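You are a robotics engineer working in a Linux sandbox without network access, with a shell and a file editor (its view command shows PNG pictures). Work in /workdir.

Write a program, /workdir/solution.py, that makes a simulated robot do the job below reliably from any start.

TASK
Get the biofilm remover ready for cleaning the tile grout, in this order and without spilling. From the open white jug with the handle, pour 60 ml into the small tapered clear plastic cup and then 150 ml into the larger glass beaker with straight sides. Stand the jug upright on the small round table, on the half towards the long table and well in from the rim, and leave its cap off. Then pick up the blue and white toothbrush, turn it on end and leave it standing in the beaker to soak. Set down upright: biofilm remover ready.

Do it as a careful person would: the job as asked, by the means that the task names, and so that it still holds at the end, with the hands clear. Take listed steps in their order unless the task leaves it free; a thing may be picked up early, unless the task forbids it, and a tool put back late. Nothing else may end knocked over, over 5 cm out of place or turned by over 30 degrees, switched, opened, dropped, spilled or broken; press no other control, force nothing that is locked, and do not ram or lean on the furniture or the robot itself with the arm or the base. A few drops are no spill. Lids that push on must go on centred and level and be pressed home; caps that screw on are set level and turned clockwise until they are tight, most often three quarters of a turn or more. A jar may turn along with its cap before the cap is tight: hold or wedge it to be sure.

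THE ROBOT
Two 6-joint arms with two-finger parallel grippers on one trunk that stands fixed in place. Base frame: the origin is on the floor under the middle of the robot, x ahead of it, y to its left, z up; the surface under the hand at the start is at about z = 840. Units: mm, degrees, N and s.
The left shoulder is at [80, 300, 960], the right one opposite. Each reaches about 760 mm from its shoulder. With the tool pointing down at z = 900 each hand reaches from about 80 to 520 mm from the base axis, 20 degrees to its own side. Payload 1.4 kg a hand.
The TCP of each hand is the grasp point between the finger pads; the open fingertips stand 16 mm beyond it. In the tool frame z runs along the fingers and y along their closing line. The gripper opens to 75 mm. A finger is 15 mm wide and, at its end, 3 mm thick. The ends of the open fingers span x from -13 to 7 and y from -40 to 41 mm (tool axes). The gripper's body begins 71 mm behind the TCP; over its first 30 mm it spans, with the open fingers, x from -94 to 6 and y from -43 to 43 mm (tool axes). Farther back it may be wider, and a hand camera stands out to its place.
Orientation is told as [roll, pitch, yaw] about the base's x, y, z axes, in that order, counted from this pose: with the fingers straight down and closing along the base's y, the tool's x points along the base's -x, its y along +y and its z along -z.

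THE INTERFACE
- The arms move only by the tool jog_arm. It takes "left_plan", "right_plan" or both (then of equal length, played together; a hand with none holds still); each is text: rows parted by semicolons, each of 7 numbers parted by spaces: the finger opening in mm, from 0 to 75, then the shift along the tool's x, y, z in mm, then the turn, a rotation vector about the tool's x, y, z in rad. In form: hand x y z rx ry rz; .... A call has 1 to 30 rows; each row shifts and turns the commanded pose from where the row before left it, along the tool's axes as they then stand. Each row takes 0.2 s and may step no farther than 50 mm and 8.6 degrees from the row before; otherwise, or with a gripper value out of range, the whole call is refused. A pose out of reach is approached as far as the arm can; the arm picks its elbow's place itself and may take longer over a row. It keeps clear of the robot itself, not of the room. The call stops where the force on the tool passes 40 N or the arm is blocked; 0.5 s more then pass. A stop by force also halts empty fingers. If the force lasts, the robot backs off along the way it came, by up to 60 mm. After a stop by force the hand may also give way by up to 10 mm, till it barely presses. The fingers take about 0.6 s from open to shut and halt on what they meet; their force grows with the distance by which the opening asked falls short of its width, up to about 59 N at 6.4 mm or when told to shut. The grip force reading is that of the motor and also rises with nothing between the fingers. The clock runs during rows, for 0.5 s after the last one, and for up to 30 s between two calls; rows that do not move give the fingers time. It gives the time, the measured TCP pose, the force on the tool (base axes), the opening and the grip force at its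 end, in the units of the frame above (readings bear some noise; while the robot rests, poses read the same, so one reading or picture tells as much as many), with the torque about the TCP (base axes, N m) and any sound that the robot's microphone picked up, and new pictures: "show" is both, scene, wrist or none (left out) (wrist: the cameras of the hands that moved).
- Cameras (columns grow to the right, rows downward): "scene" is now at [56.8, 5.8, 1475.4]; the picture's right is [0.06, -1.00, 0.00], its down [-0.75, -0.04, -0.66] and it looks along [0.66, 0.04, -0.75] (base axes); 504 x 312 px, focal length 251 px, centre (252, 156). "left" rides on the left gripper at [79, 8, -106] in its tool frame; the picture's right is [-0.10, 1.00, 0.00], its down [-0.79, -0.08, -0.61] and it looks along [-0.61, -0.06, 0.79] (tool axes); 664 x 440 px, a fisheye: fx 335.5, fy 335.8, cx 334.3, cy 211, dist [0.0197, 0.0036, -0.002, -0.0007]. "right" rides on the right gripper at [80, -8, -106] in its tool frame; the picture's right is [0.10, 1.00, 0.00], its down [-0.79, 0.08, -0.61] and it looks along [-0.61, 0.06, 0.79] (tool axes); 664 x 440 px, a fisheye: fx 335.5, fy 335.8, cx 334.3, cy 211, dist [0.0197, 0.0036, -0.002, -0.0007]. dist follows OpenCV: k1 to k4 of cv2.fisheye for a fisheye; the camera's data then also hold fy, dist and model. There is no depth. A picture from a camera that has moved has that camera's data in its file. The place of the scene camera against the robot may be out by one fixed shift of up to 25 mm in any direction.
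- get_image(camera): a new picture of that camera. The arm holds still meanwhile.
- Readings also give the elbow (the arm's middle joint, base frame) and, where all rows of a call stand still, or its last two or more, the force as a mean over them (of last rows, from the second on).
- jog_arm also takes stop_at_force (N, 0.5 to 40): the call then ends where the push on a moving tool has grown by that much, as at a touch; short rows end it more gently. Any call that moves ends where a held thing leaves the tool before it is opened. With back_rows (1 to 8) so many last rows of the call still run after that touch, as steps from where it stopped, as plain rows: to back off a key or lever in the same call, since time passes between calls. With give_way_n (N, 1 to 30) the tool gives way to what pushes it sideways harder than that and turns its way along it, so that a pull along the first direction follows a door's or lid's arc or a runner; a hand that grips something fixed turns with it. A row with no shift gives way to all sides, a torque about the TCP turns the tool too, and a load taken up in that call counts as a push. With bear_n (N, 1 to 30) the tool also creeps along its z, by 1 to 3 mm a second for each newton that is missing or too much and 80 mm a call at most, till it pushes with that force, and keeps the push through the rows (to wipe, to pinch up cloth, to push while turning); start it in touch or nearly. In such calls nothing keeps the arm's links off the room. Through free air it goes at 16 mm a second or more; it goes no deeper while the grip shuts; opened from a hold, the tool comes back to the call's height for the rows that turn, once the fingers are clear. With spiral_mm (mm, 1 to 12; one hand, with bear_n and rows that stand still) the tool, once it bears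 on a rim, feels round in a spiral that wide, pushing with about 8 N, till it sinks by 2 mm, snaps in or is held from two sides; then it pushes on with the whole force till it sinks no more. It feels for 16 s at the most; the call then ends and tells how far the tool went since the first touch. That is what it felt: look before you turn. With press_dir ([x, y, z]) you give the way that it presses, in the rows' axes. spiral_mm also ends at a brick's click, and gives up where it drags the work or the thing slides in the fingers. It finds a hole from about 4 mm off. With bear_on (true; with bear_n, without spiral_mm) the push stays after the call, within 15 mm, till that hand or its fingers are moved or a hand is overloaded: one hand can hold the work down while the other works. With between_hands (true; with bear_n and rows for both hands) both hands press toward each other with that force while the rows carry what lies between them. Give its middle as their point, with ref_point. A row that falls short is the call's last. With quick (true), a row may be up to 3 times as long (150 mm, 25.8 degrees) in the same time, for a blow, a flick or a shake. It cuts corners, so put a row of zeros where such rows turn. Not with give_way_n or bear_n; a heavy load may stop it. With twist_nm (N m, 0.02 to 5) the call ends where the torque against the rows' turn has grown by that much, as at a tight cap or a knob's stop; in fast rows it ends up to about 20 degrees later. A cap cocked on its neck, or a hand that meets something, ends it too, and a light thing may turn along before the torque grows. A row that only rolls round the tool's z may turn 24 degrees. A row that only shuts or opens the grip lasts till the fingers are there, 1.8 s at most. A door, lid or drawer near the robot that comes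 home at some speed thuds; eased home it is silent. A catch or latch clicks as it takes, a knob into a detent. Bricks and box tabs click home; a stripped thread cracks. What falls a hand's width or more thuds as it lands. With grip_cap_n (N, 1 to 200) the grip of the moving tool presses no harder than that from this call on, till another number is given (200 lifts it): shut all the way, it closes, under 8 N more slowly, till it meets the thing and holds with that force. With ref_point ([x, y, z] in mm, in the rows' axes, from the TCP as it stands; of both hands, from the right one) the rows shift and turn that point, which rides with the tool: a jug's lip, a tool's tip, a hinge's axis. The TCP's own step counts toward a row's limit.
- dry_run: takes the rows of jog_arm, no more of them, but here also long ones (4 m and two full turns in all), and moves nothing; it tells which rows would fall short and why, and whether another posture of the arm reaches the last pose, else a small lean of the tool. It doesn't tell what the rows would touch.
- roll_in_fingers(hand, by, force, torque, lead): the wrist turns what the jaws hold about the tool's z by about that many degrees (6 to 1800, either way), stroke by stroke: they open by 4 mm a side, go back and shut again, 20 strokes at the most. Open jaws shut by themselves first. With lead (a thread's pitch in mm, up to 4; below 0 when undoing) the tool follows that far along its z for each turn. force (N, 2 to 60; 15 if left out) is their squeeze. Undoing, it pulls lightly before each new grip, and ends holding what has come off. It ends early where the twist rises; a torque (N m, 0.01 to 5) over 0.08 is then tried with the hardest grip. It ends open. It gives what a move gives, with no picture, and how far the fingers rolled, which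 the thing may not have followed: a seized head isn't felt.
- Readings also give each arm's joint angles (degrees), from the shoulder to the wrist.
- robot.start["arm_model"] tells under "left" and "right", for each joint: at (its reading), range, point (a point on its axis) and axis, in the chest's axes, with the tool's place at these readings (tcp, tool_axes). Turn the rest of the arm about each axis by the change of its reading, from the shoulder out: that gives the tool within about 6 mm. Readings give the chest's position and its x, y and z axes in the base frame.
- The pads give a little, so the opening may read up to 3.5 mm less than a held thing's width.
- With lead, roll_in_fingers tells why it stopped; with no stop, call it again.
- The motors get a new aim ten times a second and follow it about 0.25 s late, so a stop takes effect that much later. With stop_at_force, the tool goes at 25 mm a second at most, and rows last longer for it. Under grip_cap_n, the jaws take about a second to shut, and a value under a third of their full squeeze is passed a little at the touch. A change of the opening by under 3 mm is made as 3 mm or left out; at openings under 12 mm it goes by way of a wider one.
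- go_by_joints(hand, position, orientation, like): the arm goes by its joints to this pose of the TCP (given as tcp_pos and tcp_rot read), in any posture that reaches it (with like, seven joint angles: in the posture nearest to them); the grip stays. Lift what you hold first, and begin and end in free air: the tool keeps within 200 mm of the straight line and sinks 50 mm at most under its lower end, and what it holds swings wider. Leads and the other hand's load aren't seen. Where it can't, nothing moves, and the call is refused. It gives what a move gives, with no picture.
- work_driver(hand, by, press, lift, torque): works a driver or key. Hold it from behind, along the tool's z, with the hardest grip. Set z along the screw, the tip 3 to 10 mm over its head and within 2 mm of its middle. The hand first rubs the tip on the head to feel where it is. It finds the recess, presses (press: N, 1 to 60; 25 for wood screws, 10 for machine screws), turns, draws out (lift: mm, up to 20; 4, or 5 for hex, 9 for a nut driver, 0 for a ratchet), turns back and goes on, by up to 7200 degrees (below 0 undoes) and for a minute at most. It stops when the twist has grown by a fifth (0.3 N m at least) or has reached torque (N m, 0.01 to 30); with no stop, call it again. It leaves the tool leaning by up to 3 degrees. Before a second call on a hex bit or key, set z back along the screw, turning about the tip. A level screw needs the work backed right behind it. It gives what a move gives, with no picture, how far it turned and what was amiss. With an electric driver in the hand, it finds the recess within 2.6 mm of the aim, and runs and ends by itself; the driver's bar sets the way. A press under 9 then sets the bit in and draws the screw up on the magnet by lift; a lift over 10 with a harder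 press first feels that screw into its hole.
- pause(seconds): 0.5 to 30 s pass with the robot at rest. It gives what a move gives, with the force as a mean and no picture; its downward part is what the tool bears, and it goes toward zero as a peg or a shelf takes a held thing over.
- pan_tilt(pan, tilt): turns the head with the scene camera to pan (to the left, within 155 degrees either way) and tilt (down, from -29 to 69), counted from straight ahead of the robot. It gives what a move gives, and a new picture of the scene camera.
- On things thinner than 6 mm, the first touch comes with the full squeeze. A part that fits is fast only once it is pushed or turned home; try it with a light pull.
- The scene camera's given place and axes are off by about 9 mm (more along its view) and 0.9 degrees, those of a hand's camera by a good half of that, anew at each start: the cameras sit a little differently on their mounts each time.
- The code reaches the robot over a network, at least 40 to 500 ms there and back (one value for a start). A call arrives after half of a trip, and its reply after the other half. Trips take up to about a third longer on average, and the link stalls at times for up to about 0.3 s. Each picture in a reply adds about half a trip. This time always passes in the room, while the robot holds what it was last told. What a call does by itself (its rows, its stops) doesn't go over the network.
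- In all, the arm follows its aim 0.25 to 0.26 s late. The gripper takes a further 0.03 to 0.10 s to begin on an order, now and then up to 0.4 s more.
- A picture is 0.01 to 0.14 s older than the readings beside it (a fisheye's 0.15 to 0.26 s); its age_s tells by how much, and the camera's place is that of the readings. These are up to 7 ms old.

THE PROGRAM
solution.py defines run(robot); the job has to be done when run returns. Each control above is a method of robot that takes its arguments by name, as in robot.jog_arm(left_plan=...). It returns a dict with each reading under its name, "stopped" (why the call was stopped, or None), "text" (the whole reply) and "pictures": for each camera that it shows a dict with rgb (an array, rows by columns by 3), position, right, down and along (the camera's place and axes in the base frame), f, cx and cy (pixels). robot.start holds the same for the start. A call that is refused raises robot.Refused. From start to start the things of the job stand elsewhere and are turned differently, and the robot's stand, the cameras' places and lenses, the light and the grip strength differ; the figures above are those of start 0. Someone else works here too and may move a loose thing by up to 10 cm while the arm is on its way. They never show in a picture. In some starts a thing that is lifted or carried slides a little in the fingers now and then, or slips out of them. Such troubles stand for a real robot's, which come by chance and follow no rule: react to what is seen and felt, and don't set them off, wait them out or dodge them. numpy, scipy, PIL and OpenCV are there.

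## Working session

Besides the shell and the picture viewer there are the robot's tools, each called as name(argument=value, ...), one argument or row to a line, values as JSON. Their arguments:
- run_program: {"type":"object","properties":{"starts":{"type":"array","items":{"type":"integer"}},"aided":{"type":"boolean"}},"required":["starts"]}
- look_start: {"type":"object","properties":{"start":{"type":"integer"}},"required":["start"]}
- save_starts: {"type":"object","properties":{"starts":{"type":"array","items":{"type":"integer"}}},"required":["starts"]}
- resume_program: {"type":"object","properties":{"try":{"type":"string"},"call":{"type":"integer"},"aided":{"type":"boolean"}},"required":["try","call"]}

Start 0 reads:
time_s: 0.0
left_tcp_pos: [393.8, 300.7, 888.0]
left_tcp_rot: [-0.4, 0.7, 0.0]
left_force: [0.0, -0.8, -0.8]
left_moment: [-0.02, -0.01, -0.02]
left_width: 75.0
left_finger_force: 0.0
left_joint angles: [-0.3, 26.6, 0.0, 92.9, 61.2, 89.6, -0.3]
left_elbow: [198.0, 300.9, 1195.8]
right_tcp_pos: [397.1, -300.9, 884.7]
right_tcp_rot: [0.3, 0.0, 0.1]
right_force: [-0.8, -0.9, -0.4]
right_moment: [0.01, -0.01, -0.01]
right_width: 75.0
right_finger_force: 0.0
right_joint angles: [-0.3, 26.8, 0.0, 93.3, 59.9, 89.7, -0.4]
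right_elbow: [199.0, -301.0, 1195.9]
chest position: [0.0, -0.1, 960.1]
chest axes: [[1.0, 0.0, 0.0], [0.0, 1.0, 0.0], [0.0, 0.0, 1.0]]
head pan, tilt: [3.2, 48.8]
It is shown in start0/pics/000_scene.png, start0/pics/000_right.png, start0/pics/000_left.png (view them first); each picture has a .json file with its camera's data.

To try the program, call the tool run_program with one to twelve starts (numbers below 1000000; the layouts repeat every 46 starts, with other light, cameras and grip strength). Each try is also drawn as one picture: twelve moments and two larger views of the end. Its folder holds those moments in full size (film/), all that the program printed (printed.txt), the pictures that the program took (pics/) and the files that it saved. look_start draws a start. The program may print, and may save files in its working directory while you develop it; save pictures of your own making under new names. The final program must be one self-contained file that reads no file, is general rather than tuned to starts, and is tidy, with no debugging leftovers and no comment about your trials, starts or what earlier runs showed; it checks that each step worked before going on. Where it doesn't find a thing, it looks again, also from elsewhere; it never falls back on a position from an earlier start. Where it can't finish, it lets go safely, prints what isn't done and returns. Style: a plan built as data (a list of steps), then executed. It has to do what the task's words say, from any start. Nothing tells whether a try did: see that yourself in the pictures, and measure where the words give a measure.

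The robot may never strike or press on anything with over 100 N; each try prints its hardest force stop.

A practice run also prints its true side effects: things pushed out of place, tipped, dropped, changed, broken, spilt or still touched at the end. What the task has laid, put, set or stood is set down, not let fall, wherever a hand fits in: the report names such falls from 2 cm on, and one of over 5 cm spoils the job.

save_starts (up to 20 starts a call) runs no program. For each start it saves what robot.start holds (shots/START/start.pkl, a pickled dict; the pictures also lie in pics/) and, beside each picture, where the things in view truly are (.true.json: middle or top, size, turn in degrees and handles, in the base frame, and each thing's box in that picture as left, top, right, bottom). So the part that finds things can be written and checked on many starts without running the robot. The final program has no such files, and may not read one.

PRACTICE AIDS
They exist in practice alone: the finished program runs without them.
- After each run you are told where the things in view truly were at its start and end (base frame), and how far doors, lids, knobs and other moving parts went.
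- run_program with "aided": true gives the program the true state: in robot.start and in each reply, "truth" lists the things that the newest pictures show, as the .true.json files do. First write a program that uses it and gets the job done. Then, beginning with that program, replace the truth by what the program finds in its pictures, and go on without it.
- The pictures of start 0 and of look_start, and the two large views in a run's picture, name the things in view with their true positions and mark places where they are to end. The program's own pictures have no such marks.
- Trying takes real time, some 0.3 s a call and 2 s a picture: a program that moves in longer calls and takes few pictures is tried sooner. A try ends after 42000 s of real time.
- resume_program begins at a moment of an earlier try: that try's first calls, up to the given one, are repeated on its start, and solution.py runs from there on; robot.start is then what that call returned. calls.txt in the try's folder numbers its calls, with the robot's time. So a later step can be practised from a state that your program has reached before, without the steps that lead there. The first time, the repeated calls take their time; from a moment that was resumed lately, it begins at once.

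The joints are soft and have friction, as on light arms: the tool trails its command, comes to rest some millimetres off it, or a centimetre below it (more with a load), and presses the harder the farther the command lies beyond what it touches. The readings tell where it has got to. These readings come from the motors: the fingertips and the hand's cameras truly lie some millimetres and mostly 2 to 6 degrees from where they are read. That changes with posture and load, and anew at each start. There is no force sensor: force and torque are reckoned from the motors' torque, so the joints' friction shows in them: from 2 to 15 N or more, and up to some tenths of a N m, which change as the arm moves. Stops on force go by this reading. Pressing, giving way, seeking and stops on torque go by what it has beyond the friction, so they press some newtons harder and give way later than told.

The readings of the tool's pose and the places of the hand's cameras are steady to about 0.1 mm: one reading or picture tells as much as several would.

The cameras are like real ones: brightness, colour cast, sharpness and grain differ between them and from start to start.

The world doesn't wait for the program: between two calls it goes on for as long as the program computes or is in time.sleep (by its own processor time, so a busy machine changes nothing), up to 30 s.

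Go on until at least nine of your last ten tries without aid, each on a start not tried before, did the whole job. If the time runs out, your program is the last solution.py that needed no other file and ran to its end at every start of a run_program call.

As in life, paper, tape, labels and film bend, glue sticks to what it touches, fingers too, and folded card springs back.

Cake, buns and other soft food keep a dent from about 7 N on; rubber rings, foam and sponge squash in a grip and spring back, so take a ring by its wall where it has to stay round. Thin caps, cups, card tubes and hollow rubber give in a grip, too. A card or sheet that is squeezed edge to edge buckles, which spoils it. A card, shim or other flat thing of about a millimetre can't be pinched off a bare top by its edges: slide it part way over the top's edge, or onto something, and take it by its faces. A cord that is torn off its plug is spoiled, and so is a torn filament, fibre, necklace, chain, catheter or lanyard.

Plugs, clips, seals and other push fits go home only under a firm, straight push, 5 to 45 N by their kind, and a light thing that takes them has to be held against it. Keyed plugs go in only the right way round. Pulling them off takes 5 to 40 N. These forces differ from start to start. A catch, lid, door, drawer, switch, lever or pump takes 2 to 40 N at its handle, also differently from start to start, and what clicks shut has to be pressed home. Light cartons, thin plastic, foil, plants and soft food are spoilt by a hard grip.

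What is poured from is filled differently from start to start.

```bash
cd /workdir; ls -laR . | head -50; cat start0/pics/*.json; nproc; free -g; python3 -c "import cv2, scipy, numpy; print(cv2.__version__, scipy.__version__, numpy.__version__)"; pip list 2>/dev/null | head -100
```

```text
.:
total 16
drwxr-xr-x  4 agent agent 4096 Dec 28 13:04 .
drwxr-xr-x 22 root  root  4096 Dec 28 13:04 ..
drwxr-xr-x  2 agent agent 4096 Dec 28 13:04 pics
drwxr-xr-x  3 agent agent 4096 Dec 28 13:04 start0

./pics:
total 8
drwxr-xr-x 2 agent agent 4096 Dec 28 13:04 .
drwxr-xr-x 4 agent agent 4096 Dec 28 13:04 ..

./start0:
total 12
drwxr-xr-x 3 agent agent 4096 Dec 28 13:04 .
drwxr-xr-x 4 agent agent 4096 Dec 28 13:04 ..
drwxr-xr-x 2 agent agent 4096 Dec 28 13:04 pics

./start0/pics:
total 1024
drwxr-xr-x 2 agent agent   4096 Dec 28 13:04 .
drwxr-xr-x 3 agent agent   4096 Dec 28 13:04 ..
-rw-r--r-- 1 agent agent    273 Jan  1  1970 000_left.json
-rw-r--r-- 1 agent agent 364375 Jan  1  1970 000_left.png
-rw-r--r-- 1 agent agent    270 Jan  1  1970 000_right.json
-rw-r--r-- 1 agent agent 375432 Jan  1  1970 000_right.png
-rw-r--r-- 1 agent agent    192 Jan  1  1970 000_scene.json
-rw-r--r-- 1 agent agent 284242 Jan  1  1970 000_scene.png
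{"position": [316.1, 309.2, 996.2], "right": [0.0971, 0.9952, -0.0104], "down": [0.7951, -0.0712, 0.6021], "along": [0.5985, -0.0668, -0.7983], "f": 335.5, "cx": 334.3, "cy": 211.0, "fy": 335.8, "dist": [0.0197, 0.0036, -0.002, -0.0007], "model": "fisheye", "age_s": 0.233}{"position": [318.3, -309.8, 990.2], "right": [-0.1002, 0.995, 0.0048], "down": [0.787, 0.0763, 0.6122], "along": [0.6088, 0.0652, -0.7906], "f": 335.5, "cx": 334.3, "cy": 211.0, "fy": 335.8, "dist": [0.0197, 0.0036, -0.002, -0.0007], "model": "fisheye", "age_s": 0.192}{"position": [56.8, 5.8, 1475.4], "right": [0.0565, -0.9984, 0.0], "down": [-0.751, -0.0425, -0.6589], "along": [0.6578, 0.0373, -0.7522], "f": 250.7, "cx": 252.0, "cy": 156.0, "age_s": 0.043}2
               total        used        free      shared  buff/cache   available
Mem:               3           0           3           0           0           3
Swap:              0           0           0
4.12.0 1.16.1 2.3.5
```

View /workdir/start0/pics/000_scene.png

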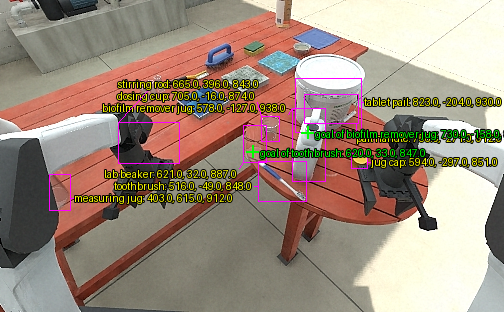

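View /workdir/start0/pics/000_right.png

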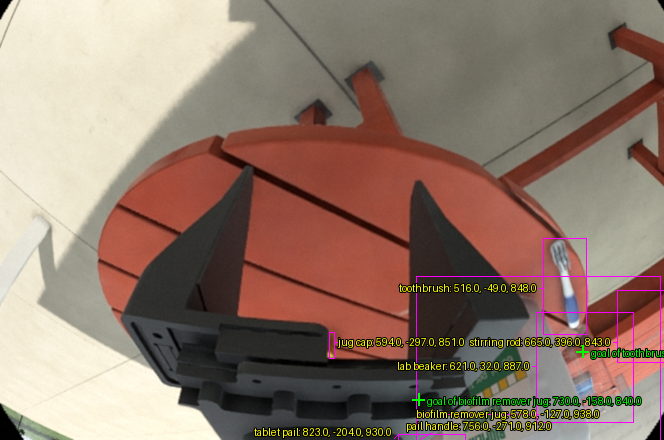

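View /workdir/start0/pics/000_left.png

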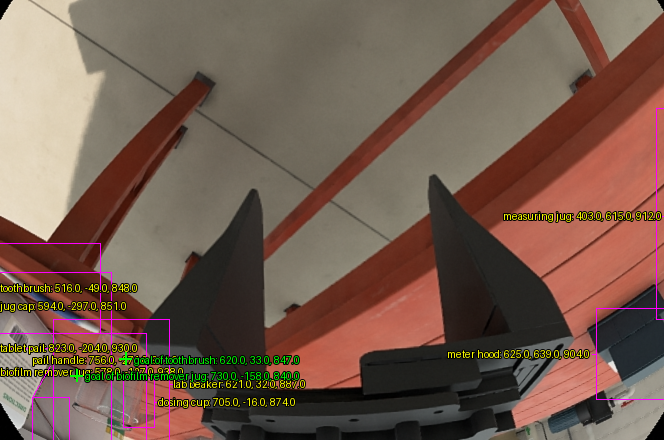

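save_starts(
  starts=[0,1,2,3,4,5,6,7,8,9,10,11,12,13,14,15,16,17,18,19],
)

```text
shots/0: start.pkl, pics/000_scene.true.json, pics/000_right.true.json, pics/000_left.true.json
shots/1: start.pkl, pics/000_scene.true.json, pics/000_right.true.json, pics/000_left.true.json
shots/2: start.pkl, pics/000_scene.true.json, pics/000_right.true.json, pics/000_left.true.json
shots/3: start.pkl, pics/000_scene.true.json, pics/000_right.true.json, pics/000_left.true.json
shots/4: start.pkl, pics/000_scene.true.json, pics/000_right.true.json, pics/000_left.true.json
shots/5: start.pkl, pics/000_scene.true.json, pics/000_right.true.json, pics/000_left.true.json
shots/6: start.pkl, pics/000_scene.true.json, pics/000_right.true.json, pics/000_left.true.json
shots/7: start.pkl, pics/000_scene.true.json, pics/000_right.true.json, pics/000_left.true.json
shots/8: start.pkl, pics/000_scene.true.json, pics/000_right.true.json, pics/000_left.true.json
shots/9: start.pkl, pics/000_scene.true.json, pics/000_right.true.json, pics/000_left.true.json
shots/10: start.pkl, pics/000_scene.true.json, pics/000_right.true.json, pics/000_left.true.json
shots/11: start.pkl, pics/000_scene.true.json, pics/000_right.true.json, pics/000_left.true.json
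shots/12: start.pkl, pics/000_scene.true.json, pics/000_right.true.json, pics/000_left.true.json
shots/13: start.pkl, pics/000_scene.true.json, pics/000_right.true.json, pics/000_left.true.json
shots/14: start.pkl, pics/000_scene.true.json, pics/000_right.true.json, pics/000_left.true.json
shots/15: start.pkl, pics/000_scene.true.json, pics/000_right.true.json, pics/000_left.true.json
shots/16: start.pkl, pics/000_scene.true.json, pics/000_right.true.json, pics/000_left.true.json
shots/17: start.pkl, pics/000_scene.true.json, pics/000_right.true.json, pics/000_left.true.json
shots/18: start.pkl, pics/000_scene.true.json, pics/000_right.true.json, pics/000_left.true.json
shots/19: start.pkl, pics/000_scene.true.json, pics/000_right.true.json, pics/000_left.true.json
```

look_start(
  start=1,
)

```text
time_s: 0.0
left_tcp_pos: [398.8, 299.7, 887.3]
left_tcp_rot: [0.4, -0.5, -0.5]
left_force: [0.1, -0.3, -0.6]
left_moment: [0.02, 0.01, 0.04]
left_width: 75.0
left_finger_force: 0.0
left_joint angles: [0.3, 26.5, 0.0, 92.9, 60.1, 90.4, -0.2]
left_elbow: [197.9, 298.8, 1196.1]
right_tcp_pos: [397.9, -299.8, 885.5]
right_tcp_rot: [-0.3, -0.3, 0.4]
right_force: [-0.3, -1.3, -0.2]
right_moment: [-0.01, 0.01, 0.0]
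right_width: 75.0
right_finger_force: 0.1
right_joint angles: [0.2, 26.6, 0.0, 93.3, 59.8, 90.3, -0.2]
right_elbow: [198.1, -299.0, 1196.1]
chest position: [-0.1, 0.0, 959.9]
chest axes: [[1.0, 0.0, 0.0], [0.0, 1.0, 0.0], [0.0, 0.0, 1.0]]
head pan, tilt: [-9.4, 44.8]
pictures: runs/002_start1/pics/000_scene.png, runs/002_start1/pics/000_right.png, runs/002_start1/pics/000_left.png
```

save_starts(
  starts=[20,21,22,23,24,25,26,27,28,29,30,31,32,33,34,35,36,37,38,39],
)

```text
shots/20: start.pkl, pics/000_scene.true.json, pics/000_right.true.json, pics/000_left.true.json
shots/21: start.pkl, pics/000_scene.true.json, pics/000_right.true.json, pics/000_left.true.json
shots/22: start.pkl, pics/000_scene.true.json, pics/000_right.true.json, pics/000_left.true.json
shots/23: start.pkl, pics/000_scene.true.json, pics/000_right.true.json, pics/000_left.true.json
shots/24: start.pkl, pics/000_scene.true.json, pics/000_right.true.json, pics/000_left.true.json
shots/25: start.pkl, pics/000_scene.true.json, pics/000_right.true.json, pics/000_left.true.json
shots/26: start.pkl, pics/000_scene.true.json, pics/000_right.true.json, pics/000_left.true.json
shots/27: start.pkl, pics/000_scene.true.json, pics/000_right.true.json, pics/000_left.true.json
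shots/28: start.pkl, pics/000_scene.true.json, pics/000_right.true.json, pics/000_left.true.json
shots/29: start.pkl, pics/000_scene.true.json, pics/000_right.true.json, pics/000_left.true.json
shots/30: start.pkl, pics/000_scene.true.json, pics/000_right.true.json, pics/000_left.true.json
shots/31: start.pkl, pics/000_scene.true.json, pics/000_right.true.json, pics/000_left.true.json
shots/32: start.pkl, pics/000_scene.true.json, pics/000_right.true.json, pics/000_left.true.json
shots/33: start.pkl, pics/000_scene.true.json, pics/000_right.true.json, pics/000_left.true.json
shots/34: start.pkl, pics/000_scene.true.json, pics/000_right.true.json, pics/000_left.true.json
shots/35: start.pkl, pics/000_scene.true.json, pics/000_right.true.json, pics/000_left.true.json
shots/36: start.pkl, pics/000_scene.true.json, pics/000_right.true.json, pics/000_left.true.json
shots/37: start.pkl, pics/000_scene.true.json, pics/000_right.true.json, pics/000_left.true.json
shots/38: start.pkl, pics/000_scene.true.json, pics/000_right.true.json, pics/000_left.true.json
shots/39: start.pkl, pics/000_scene.true.json, pics/000_right.true.json, pics/000_left.true.json
```

```bash
cd /workdir; ls -R shots/0 runs; cat shots/0/pics/000_scene.true.json; echo; python3 -c "
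import pickle
d=pickle.load(open('shots/0/start.pkl','rb'))
for k,v in d.items():
    if k=='pictures':
        for c,p in v.items():
            print(c,{a:(b.shape if a=='rgb' else b) for a,b in p.items()})
    else: print(k,':',v)
"
```

```text
runs:
002_start1

runs/002_start1:
pics

runs/002_start1/pics:
000_left.json
000_left.png
000_right.json
000_right.png
000_scene.json
000_scene.png

shots/0:
pics
start.pkl

shots/0/pics:
000_left.json
000_left.png
000_left.true.json
000_right.json
000_right.png
000_right.true.json
000_scene.json
000_scene.png
000_scene.true.json
{"time_s": 0.0, "things": [{"name": "biofilm remover jug", "centre": [578.0, -127.0, 938.0], "size": [127.0, 64.0, 196.0], "yaw": -16.0, "tilt": 0, "foot_top_z": [840.0, 1035.0], "handles": [[605.0, -134.0, 1022.0]], "box": [292, 108, 325, 181]}, {"name": "dosing cup", "centre": [705.0, -16.0, 874.0], "size": [60.0, 60.0, 68.0], "yaw": 128.0, "tilt": 0, "foot_top_z": [840.0, 908.0], "box": [261, 116, 279, 141]}, {"name": "lab beaker", "centre": [621.0, 32.0, 887.0], "size": [75.0, 71.0, 95.0], "yaw": 135.0, "tilt": 0, "foot_top_z": [840.0, 935.0], "box": [243, 125, 266, 162]}, {"name": "round table end", "top": [730.0, -158.0, 840.0], "size": [400.0, 280.0], "yaw": 135.0}, {"name": "toothbrush", "centre": [516.0, -49.0, 848.0], "size": [190.0, 15.0, 17.0], "yaw": -135.0, "tilt": 0, "foot_top_z": [840.0, 857.0], "handles": [[543.0, -23.0, 844.0]], "box": [258, 161, 306, 201]}, {"name": "jug cap", "centre": [594.0, -297.0, 851.0], "size": [44.0, 44.0, 22.0], "yaw": 135.0, "tilt": 0, "foot_top_z": [840.0, 861.0], "box": [351, 153, 367, 168]}, {"name": "stirring rod", "centre": [665.0, 396.0, 843.0], "size": [250.0, 7.0, 7.0], "yaw": 143.0, "tilt": 0, "foot_top_z": [840.0, 847.0], "box": [118, 122, 179, 163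]}, {"name": "measuring jug", "centre": [403.0, 615.0, 912.0], "size": [173.0, 120.0, 145.0], "yaw": 155.0, "tilt": 0, "foot_top_z": [840.0, 985.0], "handles": [[330.0, 649.0, 920.0]], "box": [49, 174, 70, 210]}, {"name": "pail handle", "centre": [756.0, -271.0, 912.0], "handles": [[745.0, -282.0, 901.0]], "moves": "turns", "axis": [-0.71, 0.71, 0.0], "pivot": [823.0, -204.0, 980.0], "now": -0.0, "shut_open": [0.0, 251.0], "box": [304, 94, 358, 123]}, {"name": "meter hood", "centre": [625.0, 639.0, 904.0], "handles": [[653.0, 668.0, 915.0]], "moves": "turns", "axis": [0.71, -0.71, 0.0], "pivot": [598.0, 612.0, 877.0], "now": -0.0, "shut_open": [0.0, 105.0]}, {"name": "tablet pail", "centre": [823.0, -204.0, 930.0], "size": [221.0, 215.0, 180.0], "yaw": 135.0, "tilt": 0, "foot_top_z": [840.0, 1020.0], "box": [295, 78, 361, 132]}]}
stopped : None
text : time_s: 0.0
left_tcp_pos: [393.8, 300.7, 888.0]
left_tcp_rot: [-0.4, 0.7, 0.0]
left_force: [0.0, -0.8, -0.8]
left_moment: [-0.02, -0.01, -0.02]
left_width: 75.0
left_finger_force: 0.0
left_joint angles: [-0.3, 26.6, 0.0, 92.9, 61.2, 89.6, -0.3]
left_elbow: [198.0, 300.9, 1195.8]
right_tcp_pos: [397.1, -300.9, 884.7]
right_tcp_rot: [0.3, 0.0, 0.1]
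right_force: [-0.8, -0.9, -0.4]
right_moment: [0.01, -0.01, -0.01]
right_width: 75.0
right_finger_force: 0.0
right_joint angles: [-0.3, 26.8, 0.0, 93.3, 59.9, 89.7, -0.4]
right_elbow: [199.0, -301.0, 1195.9]
chest position: [0.0, -0.1, 960.1]
chest axes: [[1.0, 0.0, 0.0], [0.0, 1.0, 0.0], [0.0, 0.0, 1.0]]
head pan, tilt: [3.2, 48.8]
time_s : 0.0
left_tcp_pos : [393.8, 300.7, 888.0]
left_tcp_rot : [-0.4, 0.7, 0.0]
left_force : [0.0, -0.8, -0.8]
left_moment : [-0.02, -0.01, -0.02]
left_width : 75.0
left_finger_force : 0.0
left_joint angles : [-0.3, 26.6, 0.0, 92.9, 61.2, 89.6, -0.3]
left_elbow : [198.0, 300.9, 1195.8]
right_tcp_pos : [397.1, -300.9, 884.7]
right_tcp_rot : [0.3, 0.0, 0.1]
right_force : [-0.8, -0.9, -0.4]
right_moment : [0.01, -0.01, -0.01]
right_width : 75.0
right_finger_force : 0.0
right_joint angles : [-0.3, 26.8, 0.0, 93.3, 59.9, 89.7, -0.4]
right_elbow : [199.0, -301.0, 1195.9]
chest position : [0.0, -0.1, 960.1]
chest axes : [[1.0, 0.0, 0.0], [0.0, 1.0, 0.0], [0.0, 0.0, 1.0]]
head pan, tilt : [3.2, 48.8]
scene {'position': array([  56.8,    5.8, 1475.4]), 'right': array([ 0.0565, -0.9984,  0.    ]), 'down': array([-0.751 , -0.0425, -0.6589]), 'along': array([ 0.6578,  0.0373, -0.7522]), 'f': 250.7, 'cx': 252.0, 'cy': 156.0, 'age_s': 0.043, 'rgb': (312, 504, 3)}
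right {'position': array([ 318.3, -309.8,  990.2]), 'right': array([-0.1002,  0.995 ,  0.0048]), 'down': array([0.787 , 0.0763, 0.6122]), 'along': array([ 0.6088,  0.0652, -0.7906]), 'f': 335.5, 'cx': 334.3, 'cy': 211.0, 'fy': 335.8, 'dist': array([ 0.0197,  0.0036, -0.002 , -0.0007]), 'model': 'fisheye', 'age_s': 0.192, 'rgb': (440, 664, 3)}
left {'position': array([316.1, 309.2, 996.2]), 'right': array([ 0.0971,  0.9952, -0.0104]), 'down': array([ 0.7951, -0.0712,  0.6021]), 'along': array([ 0.5985, -0.0668, -0.7983]), 'f': 335.5, 'cx': 334.3, 'cy': 211.0, 'fy': 335.8, 'dist': array([ 0.0197,  0.0036, -0.002 , -0.0007]), 'model': 'fisheye', 'age_s': 0.233, 'rgb': (440, 664, 3)}
arm_model : {'left': {'at': [-0.28, 26.6, 0.0, 92.92, 61.2, 89.56, -0.28], 'range': [[-148.0, 173.0], [-88.0, 118.0], [0.0, 0.0], [2.0, 175.0], [-88.0, 88.0], [2.0, 178.0], [-118.0, 118.0]], 'point': [[60.0, 300.0, -40.9], [80.0, 300.1, 0.0], [80.0, 300.1, 0.0], [198.2, 300.6, 236.1], [440.9, 301.8, 167.6], [479.5, 302.0, 93.1], [439.6, 301.6, 58.3]], 'axis': [[0.0, 0.0, -1.0], [-0.0049, 1.0, 0.0], [0.0, 0.0, 0.0], [-0.0049, 1.0, 0.0], [-0.0049, 1.0, 0.0], [0.9999, 0.0049, -0.0126], [0.0126, 0.0077, 0.9999]], 'slides': [False, False, False, False, False, False, False], 'tcp': [393.9, 300.6, -72.2], 'tool_axes': [[-0.9999, 0.0001, 0.0126], [0.0, 1.0, -0.0077], [-0.0126, -0.0077, -0.9999]]}, 'right': {'at': [-0.25, 26.77, 0.0, 93.3, 59.91, 89.66, -0.38], 'range': [[-148.0, 173.0], [-88.0, 118.0], [0.0, 0.0], [2.0, 175.0], [-88.0, 88.0], [2.0, 178.0], [-118.0, 118.0]], 'point': [[60.0, -300.0, -40.9], [80.0, -300.1, 0.0], [80.0, -300.1, 0.0], [198.9, -300.6, 235.7], [441.0, -301.7, 164.9], [480.5, -301.9, 90.9], [441.0, -301.5, 55.6]], 'axis': [[0.0, 0.0, 1.0], [0.0044, 1.0, 0.0], [0.0, 0.0, 0.0],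 [0.0044, 1.0, 0.0], [0.0044, 1.0, 0.0], [-1.0, 0.0044, -0.0004], [0.0005, 0.0059, -1.0]], 'slides': [False, False, False, False, False, False, False], 'tcp': [397.1, -300.8, -75.4], 'tool_axes': [[-1.0, -0.0022, -0.0005], [-0.0022, 1.0, 0.0059], [0.0005, 0.0059, -1.0]]}}
```

save_starts(
  starts=[40,41,42,43,44,45,46,47,48,49,50,51,52,53,54,55,56,57,58,59],
)

```text
shots/40: start.pkl, pics/000_scene.true.json, pics/000_right.true.json, pics/000_left.true.json
shots/41: start.pkl, pics/000_scene.true.json, pics/000_right.true.json, pics/000_left.true.json
shots/42: start.pkl, pics/000_scene.true.json, pics/000_right.true.json, pics/000_left.true.json
shots/43: start.pkl, pics/000_scene.true.json, pics/000_right.true.json, pics/000_left.true.json
shots/44: start.pkl, pics/000_scene.true.json, pics/000_right.true.json, pics/000_left.true.json
shots/45: start.pkl, pics/000_scene.true.json, pics/000_right.true.json, pics/000_left.true.json
shots/46: start.pkl, pics/000_scene.true.json, pics/000_right.true.json, pics/000_left.true.json
shots/47: start.pkl, pics/000_scene.true.json, pics/000_right.true.json, pics/000_left.true.json
shots/48: start.pkl, pics/000_scene.true.json, pics/000_right.true.json, pics/000_left.true.json
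shots/49: start.pkl, pics/000_scene.true.json, pics/000_right.true.json, pics/000_left.true.json
shots/50: start.pkl, pics/000_scene.true.json, pics/000_right.true.json, pics/000_left.true.json
shots/51: start.pkl, pics/000_scene.true.json, pics/000_right.true.json, pics/000_left.true.json
shots/52: start.pkl, pics/000_scene.true.json, pics/000_right.true.json, pics/000_left.true.json
shots/53: start.pkl, pics/000_scene.true.json, pics/000_right.true.json, pics/000_left.true.json
shots/54: start.pkl, pics/000_scene.true.json, pics/000_right.true.json, pics/000_left.true.json
shots/55: start.pkl, pics/000_scene.true.json, pics/000_right.true.json, pics/000_left.true.json
shots/56: start.pkl, pics/000_scene.true.json, pics/000_right.true.json, pics/000_left.true.json
shots/57: start.pkl, pics/000_scene.true.json, pics/000_right.true.json, pics/000_left.true.json
shots/58: start.pkl, pics/000_scene.true.json, pics/000_right.true.json, pics/000_left.true.json
shots/59: start.pkl, pics/000_scene.true.json, pics/000_right.true.json, pics/000_left.true.json
```

```bash
cd /workdir; mkdir -p dev; cat > dev/summ.py <<'E'
import json,glob,pickle,numpy as np
for s in range(60):
    try: th={}
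    except: pass
    for c in ['scene','left','right']:
        for t in json.load(open(f'shots/{s}/pics/000_{c}.true.json'))['things']: th.setdefault(t['name'],t)
    d=pickle.load(open(f'shots/{s}/start.pkl','rb'))
    def f(n):
        t=th.get(n)
        if not t: return '---'
        c=t.get('centre',t.get('top'))
        return '%4d %4d %4d y%4d'%(c[0],c[1],c[2],t['yaw'])
    print(s,'|'.join(f(n) for n in ['biofilm remover jug','dosing cup','lab beaker','toothbrush','round table end','jug cap','tablet pail']),d['head pan, tilt'])
E
python3 dev/summ.py
```

```text
0  578 -127  938 y -16| 705  -16  874 y 128| 621   32  887 y 135| 516  -49  848 y-135| 730 -158  840 y 135| 594 -297  851 y 135| 823 -204  930 y 135 [3.2, 48.8]
1  541 -148  938 y  18| 681  -30  874 y-126| 621   32  887 y 135| 516  -49  848 y-135| 730 -158  840 y 135| 594 -297  851 y 135| 823 -204  930 y 135 [-9.4, 44.8]
2  595 -163  938 y   3| 783  -58  874 y 149| 656   -4  887 y 135| 552  -85  848 y-135| 766 -193  840 y 135| 629 -332  851 y 135|--- [-13.7, 48.0]
3  660 -152  938 y  -8| 744  -40  874 y 132| 692   32  887 y 135| 587  -49  848 y-135| 801 -158  840 y 135| 665 -297  851 y 135|--- [-1.7, 39.4]
4  612 -193  938 y-109| 733 -132  874 y  16| 656   -4  887 y 135| 552  -85  848 y-135| 766 -193  840 y 135| 629 -332  851 y 135|--- [-28.1, 53.6]
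5  585 -158  938 y-150| 699  -42  874 y-171| 621   32  887 y 135| 504 -101  848 y-136| 730 -158  840 y 135| 594 -297  851 y 135| 823 -204  930 y 135 [-3.7, 52.3]
6  695 -138  938 y-141| 785  -49  874 y  57| 656   -4  887 y 135| 552  -85  848 y-135| 766 -193  840 y 135| 629 -332  851 y 135|--- [-23.7, 41.3]
7  600 -136  938 y 110| 684  -63  874 y 166| 621   32  887 y 135| 498  -87  848 y-137| 730 -158  840 y 135| 594 -297  851 y 135| 823 -204  930 y 135 [-13.7, 41.5]
8  643 -199  938 y  50| 773  -88  874 y -43| 621  -39  887 y 135| 524 -145  848 y  40|---| 594 -368  851 y 135| 823 -275  930 y 135 [-17.6, 53.6]
9  636  -55  938 y -35| 783   26  874 y 167| 656   67  887 y 135| 552  -14  848 y-135| 766 -122  840 y 135| 629 -262  851 y 135|--- [7.6, 42.2]
10  572  -86  938 y 133| 629  -14  874 y -54| 621  102  887 y 135| 516   21  848 y-135|---| 594 -226  851 y 135|--- [16.0, 51.4]
11  658 -156  938 y-173| 774  -72  874 y  68| 692   32  887 y 135| 578  -69  848 y  43| 801 -158  840 y 135| 665 -297  851 y 135|--- [-25.3, 52.8]
12  541 -128  938 y-147| 704  -86  874 y 167| 621   32  887 y 135| 516  -49  848 y-135| 730 -158  840 y 135| 594 -297  851 y 135| 823 -204  930 y 135 [-4.8, 49.9]
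13  639 -146  938 y  45| 759  -46  874 y -96| 656   -4  887 y 135| 557 -110  848 y  35|---| 629 -332  851 y 135|--- [-11.7, 44.2]
14  650 -182  938 y -95| 760  -80  874 y  64| 656   -4  887 y 135| 552  -85  848 y-135| 766 -193  840 y 135| 629 -332  851 y 135|--- [-22.5, 49.8]
15  624 -144  938 y -79| 751  -69  874 y 119| 656   -4  887 y 135| 552  -85  848 y-135| 766 -193  840 y 135| 629 -332  851 y 135|--- [-19.0, 46.3]
16  610 -250  938 y  40| 692 -120  874 y-140| 621  -39  887 y 135| 544 -166  848 y  49|---| 594 -368  851 y 135| 823 -275  930 y 135 [-17.0, 51.6]
17  594 -185  938 y  43| 702  -66  874 y-102| 621   32  887 y 135| 507 -129  848 y  46| 730 -158  840 y 135| 594 -297  851 y 135| 823 -204  930 y 135 [5.2, 57.0]
18  553 -182  938 y-137| 711  -93  874 y -44| 621   32  887 y 135| 516  -49  848 y-135| 730 -158  840 y 135| 594 -297  851 y 135| 823 -204  930 y 135 [-10.1, 48.4]
19  556  -96  938 y-161| 733    6  874 y 156| 621  102  887 y 135| 516   21  848 y-135| 730  -87  840 y 135| 594 -226  851 y 135|--- [-12.6, 43.1]
20  559 -130  938 y-150| 730  -52  874 y-168| 621   32  887 y 135| 516  -49  848 y-135| 730 -158  840 y 135| 594 -297  851 y 135| 823 -204  930 y 135 [6.6, 55.8]
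21  578 -163  938 y-120| 692  -60  874 y  59| 621   32  887 y 135| 496 -117  848 y  58| 730 -158  840 y 135| 594 -297  851 y 135| 823 -204  930 y 135 [-14.8, 51.6]
22  576 -243  938 y -40| 703 -147  874 y  18| 621  -39  887 y 135| 507 -165  848 y-144| 730 -228  840 y 135| 594 -368  851 y 135| 823 -275  930 y 135 [-2.2, 41.5]
23  628 -156  938 y-150| 717  -25  874 y-128| 621   32  887 y 135| 513  -90  848 y-114| 730 -158  840 y 135| 594 -297  851 y 135| 823 -204  930 y 135 [-4.5, 45.6]
24  542 -172  938 y 119| 699  -61  874 y 130| 621   32  887 y 135| 516  -49  848 y-135| 730 -158  840 y 135| 594 -297  851 y 135| 823 -204  930 y 135 [-17.0, 54.9]
25  567  -75  938 y  67| 668   12  874 y-111| 621  102  887 y 135| 499   -7  848 y  49| 730  -87  840 y 135| 594 -226  851 y 135|--- [2.6, 55.0]
26  663  -93  938 y -91| 750   16  874 y  24| 621   32  887 y 135| 506  -74  848 y-138|---| 594 -297  851 y 135| 823 -204  930 y 135 [-10.3, 45.5]
27  590  -94  938 y  65| 735   25  874 y  79| 621  102  887 y 135| 507  -12  848 y  29| 730  -87  840 y 135| 594 -226  851 y 135|--- [13.5, 45.5]
28  585 -136  938 y -73| 706  -93  874 y 121| 621   32  887 y 135| 516  -49  848 y-135| 730 -158  840 y 135| 594 -297  851 y 135| 823 -204  930 y 135 [5.4, 55.3]
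29  645 -161  938 y 138| 759  -40  874 y 164| 692   32  887 y 135| 587  -49  848 y-135| 801 -158  840 y 135| 665 -297  851 y 135|--- [-18.7, 44.9]
30  607 -112  938 y 149| 757   14  874 y -40| 621   32  887 y 135| 516  -49  848 y-135| 730 -158  840 y 135| 594 -297  851 y 135| 823 -204  930 y 135 [11.3, 52.4]
31  521 -136  938 y  57| 651  -66  874 y 160| 621   32  887 y 135| 516  -49  848 y-135|---| 594 -297  851 y 135| 823 -204  930 y 135 [-9.4, 42.9]
32  600 -187  938 y-168| 768  -86  874 y  64| 656   -4  887 y 135| 552  -85  848 y-135| 766 -193  840 y 135| 629 -332  851 y 135|--- [6.9, 50.0]
33  619 -135  938 y -88| 758  -24  874 y -51| 621   32  887 y 135| 516  -49  848 y-135| 730 -158  840 y 135| 594 -297  851 y 135| 823 -204  930 y 135 [-9.5, 52.2]
34  551 -155  938 y 102| 758   20  874 y-107| 621   32  887 y 135| 589  -49  848 y -36| 730 -158  840 y 135| 594 -297  851 y 135| 823 -204  930 y 135 [3.3, 51.8]
35  606  -95  938 y-134| 695   26  874 y 144| 621  102  887 y 135| 465  -75  848 y-140| 730  -87  840 y 135| 594 -226  851 y 135|--- [-6.5, 52.5]
36  638 -173  938 y -46| 774  -18  874 y -34| 656   -4  887 y 135| 530 -128  848 y  38| 766 -193  840 y 135| 629 -332  851 y 135|--- [-0.5, 46.8]
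37  621 -140  938 y-158| 747  -18  874 y  97| 656   67  887 y 135| 550  -41  848 y  59| 766 -122  840 y 135| 629 -262  851 y 135|--- [2.8, 49.2]
38  566 -224  938 y-173| 672 -107  874 y-133| 621  -39  887 y 135| 500 -144  848 y  50|---|---| 823 -275  930 y 135 [-18.5, 46.5]
39  590 -158  938 y -12| 756  -28  874 y -44| 621   32  887 y 135| 516  -49  848 y-135| 730 -158  840 y 135| 594 -297  851 y 135| 823 -204  930 y 135 [-27.1, 39.3]
40  544  -80  938 y-125| 686   10  874 y 153| 621  102  887 y 135| 516   21  848 y-135| 730  -87  840 y 135| 594 -226  851 y 135|--- [-14.0, 50.5]
41  633 -144  938 y 136| 725  -76  874 y -77| 692   32  887 y 135| 587  -49  848 y-135|---| 665 -297  851 y 135|--- [-24.3, 45.0]
42  662 -146  938 y 152| 774  -82  874 y -97| 656   -4  887 y 135| 561 -184  848 y -42| 766 -193  840 y 135| 629 -332  851 y 135|--- [-7.2, 41.9]
43  617 -192  938 y-128| 704  -84  874 y-137| 656   -4  887 y 135| 524 -152  848 y-148| 766 -193  840 y 135| 629 -332  851 y 135|--- [0.4, 45.9]
44  595 -148  938 y  18| 740   20  874 y-112| 621   32  887 y 135| 516  -49  848 y-135| 730 -158  840 y 135| 594 -297  851 y 135| 823 -204  930 y 135 [2.3, 55.5]
45  624 -158  938 y-139| 724  -49  874 y-145| 656   67  887 y 135| 556  -46  848 y-145| 766 -122  840 y 135| 629 -262  851 y 135|--- [-9.8, 49.1]
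46  578 -127  938 y -16| 705  -16  874 y 128| 621   32  887 y 135| 516  -49  848 y-135| 730 -158  840 y 135| 594 -297  851 y 135| 823 -204  930 y 135 [-3.0, 47.0]
47  541 -148  938 y  18| 681  -30  874 y-126| 621   32  887 y 135| 516  -49  848 y-135| 730 -158  840 y 135| 594 -297  851 y 135| 823 -204  930 y 135 [-17.0, 48.6]
48  595 -163  938 y   3| 783  -58  874 y 149| 656   -4  887 y 135| 552  -85  848 y-135| 766 -193  840 y 135| 629 -332  851 y 135|--- [-17.8, 51.7]
49  660 -152  938 y  -8| 744  -40  874 y 132| 692   32  887 y 135| 587  -49  848 y-135| 801 -158  840 y 135| 665 -297  851 y 135|--- [4.1, 41.3]
50  612 -193  938 y-109| 733 -132  874 y  16| 656   -4  887 y 135| 552  -85  848 y-135| 766 -193  840 y 135| 629 -332  851 y 135|--- [-11.3, 42.5]
51  585 -158  938 y-150| 699  -42  874 y-171| 621   32  887 y 135| 504 -101  848 y-136| 730 -158  840 y 135| 594 -297  851 y 135| 823 -204  930 y 135 [3.2, 43.8]
52  695 -138  938 y-141| 785  -49  874 y  57| 656   -4  887 y 135| 552  -85  848 y-135|---| 629 -332  851 y 135|--- [9.4, 48.3]
53  600 -136  938 y 110| 684  -63  874 y 166| 621   32  887 y 135| 498  -87  848 y-137| 730 -158  840 y 135| 594 -297  851 y 135| 823 -204  930 y 135 [-19.4, 46.6]
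54  643 -199  938 y  50| 773  -88  874 y -43| 621  -39  887 y 135| 524 -145  848 y  40|---| 594 -368  851 y 135| 823 -275  930 y 135 [-12.9, 49.9]
55  636  -55  938 y -35| 783   26  874 y 167| 656   67  887 y 135| 552  -14  848 y-135| 766 -122  840 y 135| 629 -262  851 y 135|--- [10.8, 45.1]
56  572  -86  938 y 133| 629  -14  874 y -54| 621  102  887 y 135| 516   21  848 y-135|---| 594 -226  851 y 135|--- [5.9, 54.4]
57  658 -156  938 y-173| 774  -72  874 y  68| 692   32  887 y 135| 578  -69  848 y  43| 801 -158  840 y 135| 665 -297  851 y 135|--- [-9.1, 36.3]
58  541 -128  938 y-147| 704  -86  874 y 167| 621   32  887 y 135| 516  -49  848 y-135| 730 -158  840 y 135| 594 -297  851 y 135| 823 -204  930 y 135 [1.5, 44.0]
59  639 -146  938 y  45| 759  -46  874 y -96| 656   -4  887 y 135| 557 -110  848 y  35|---| 629 -332  851 y 135|--- [-23.4, 52.4]
```

```bash
cd /workdir; cat > dev/mont.py <<'E'
import sys,pickle,cv2,numpy as np
def load(s): return pickle.load(open(f'shots/{s}/start.pkl','rb'))
ss=[int(a) for a in sys.argv[2:]]
ims=[]
for s in ss:
    im=load(s)['pictures']['scene']['rgb'][:,:,::-1].copy()
    cv2.putText(im,str(s),(5,20),0,0.6,(255,255,0),2)
    ims.append(im)
while len(ims)%3: ims.append(ims[0]*0)
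cv2.imwrite(sys.argv[1],np.vstack([np.hstack(ims[i:i+3]) for i in range(0,len(ims),3)]))
E
python3 dev/mont.py dev/m1.png 0 1 2 3 4 5 6 7 8 9 10 11
python3 - <<'E'
import pickle,cv2
im=pickle.load(open('shots/0/start.pkl','rb'))['pictures']['scene']['rgb'][:,:,::-1]
cv2.imwrite('dev/z.png',cv2.resize(im[40:240,200:450],None,fx=5,fy=5,interpolation=cv2.INTER_CUBIC))
E
```

```text
(no output)
```

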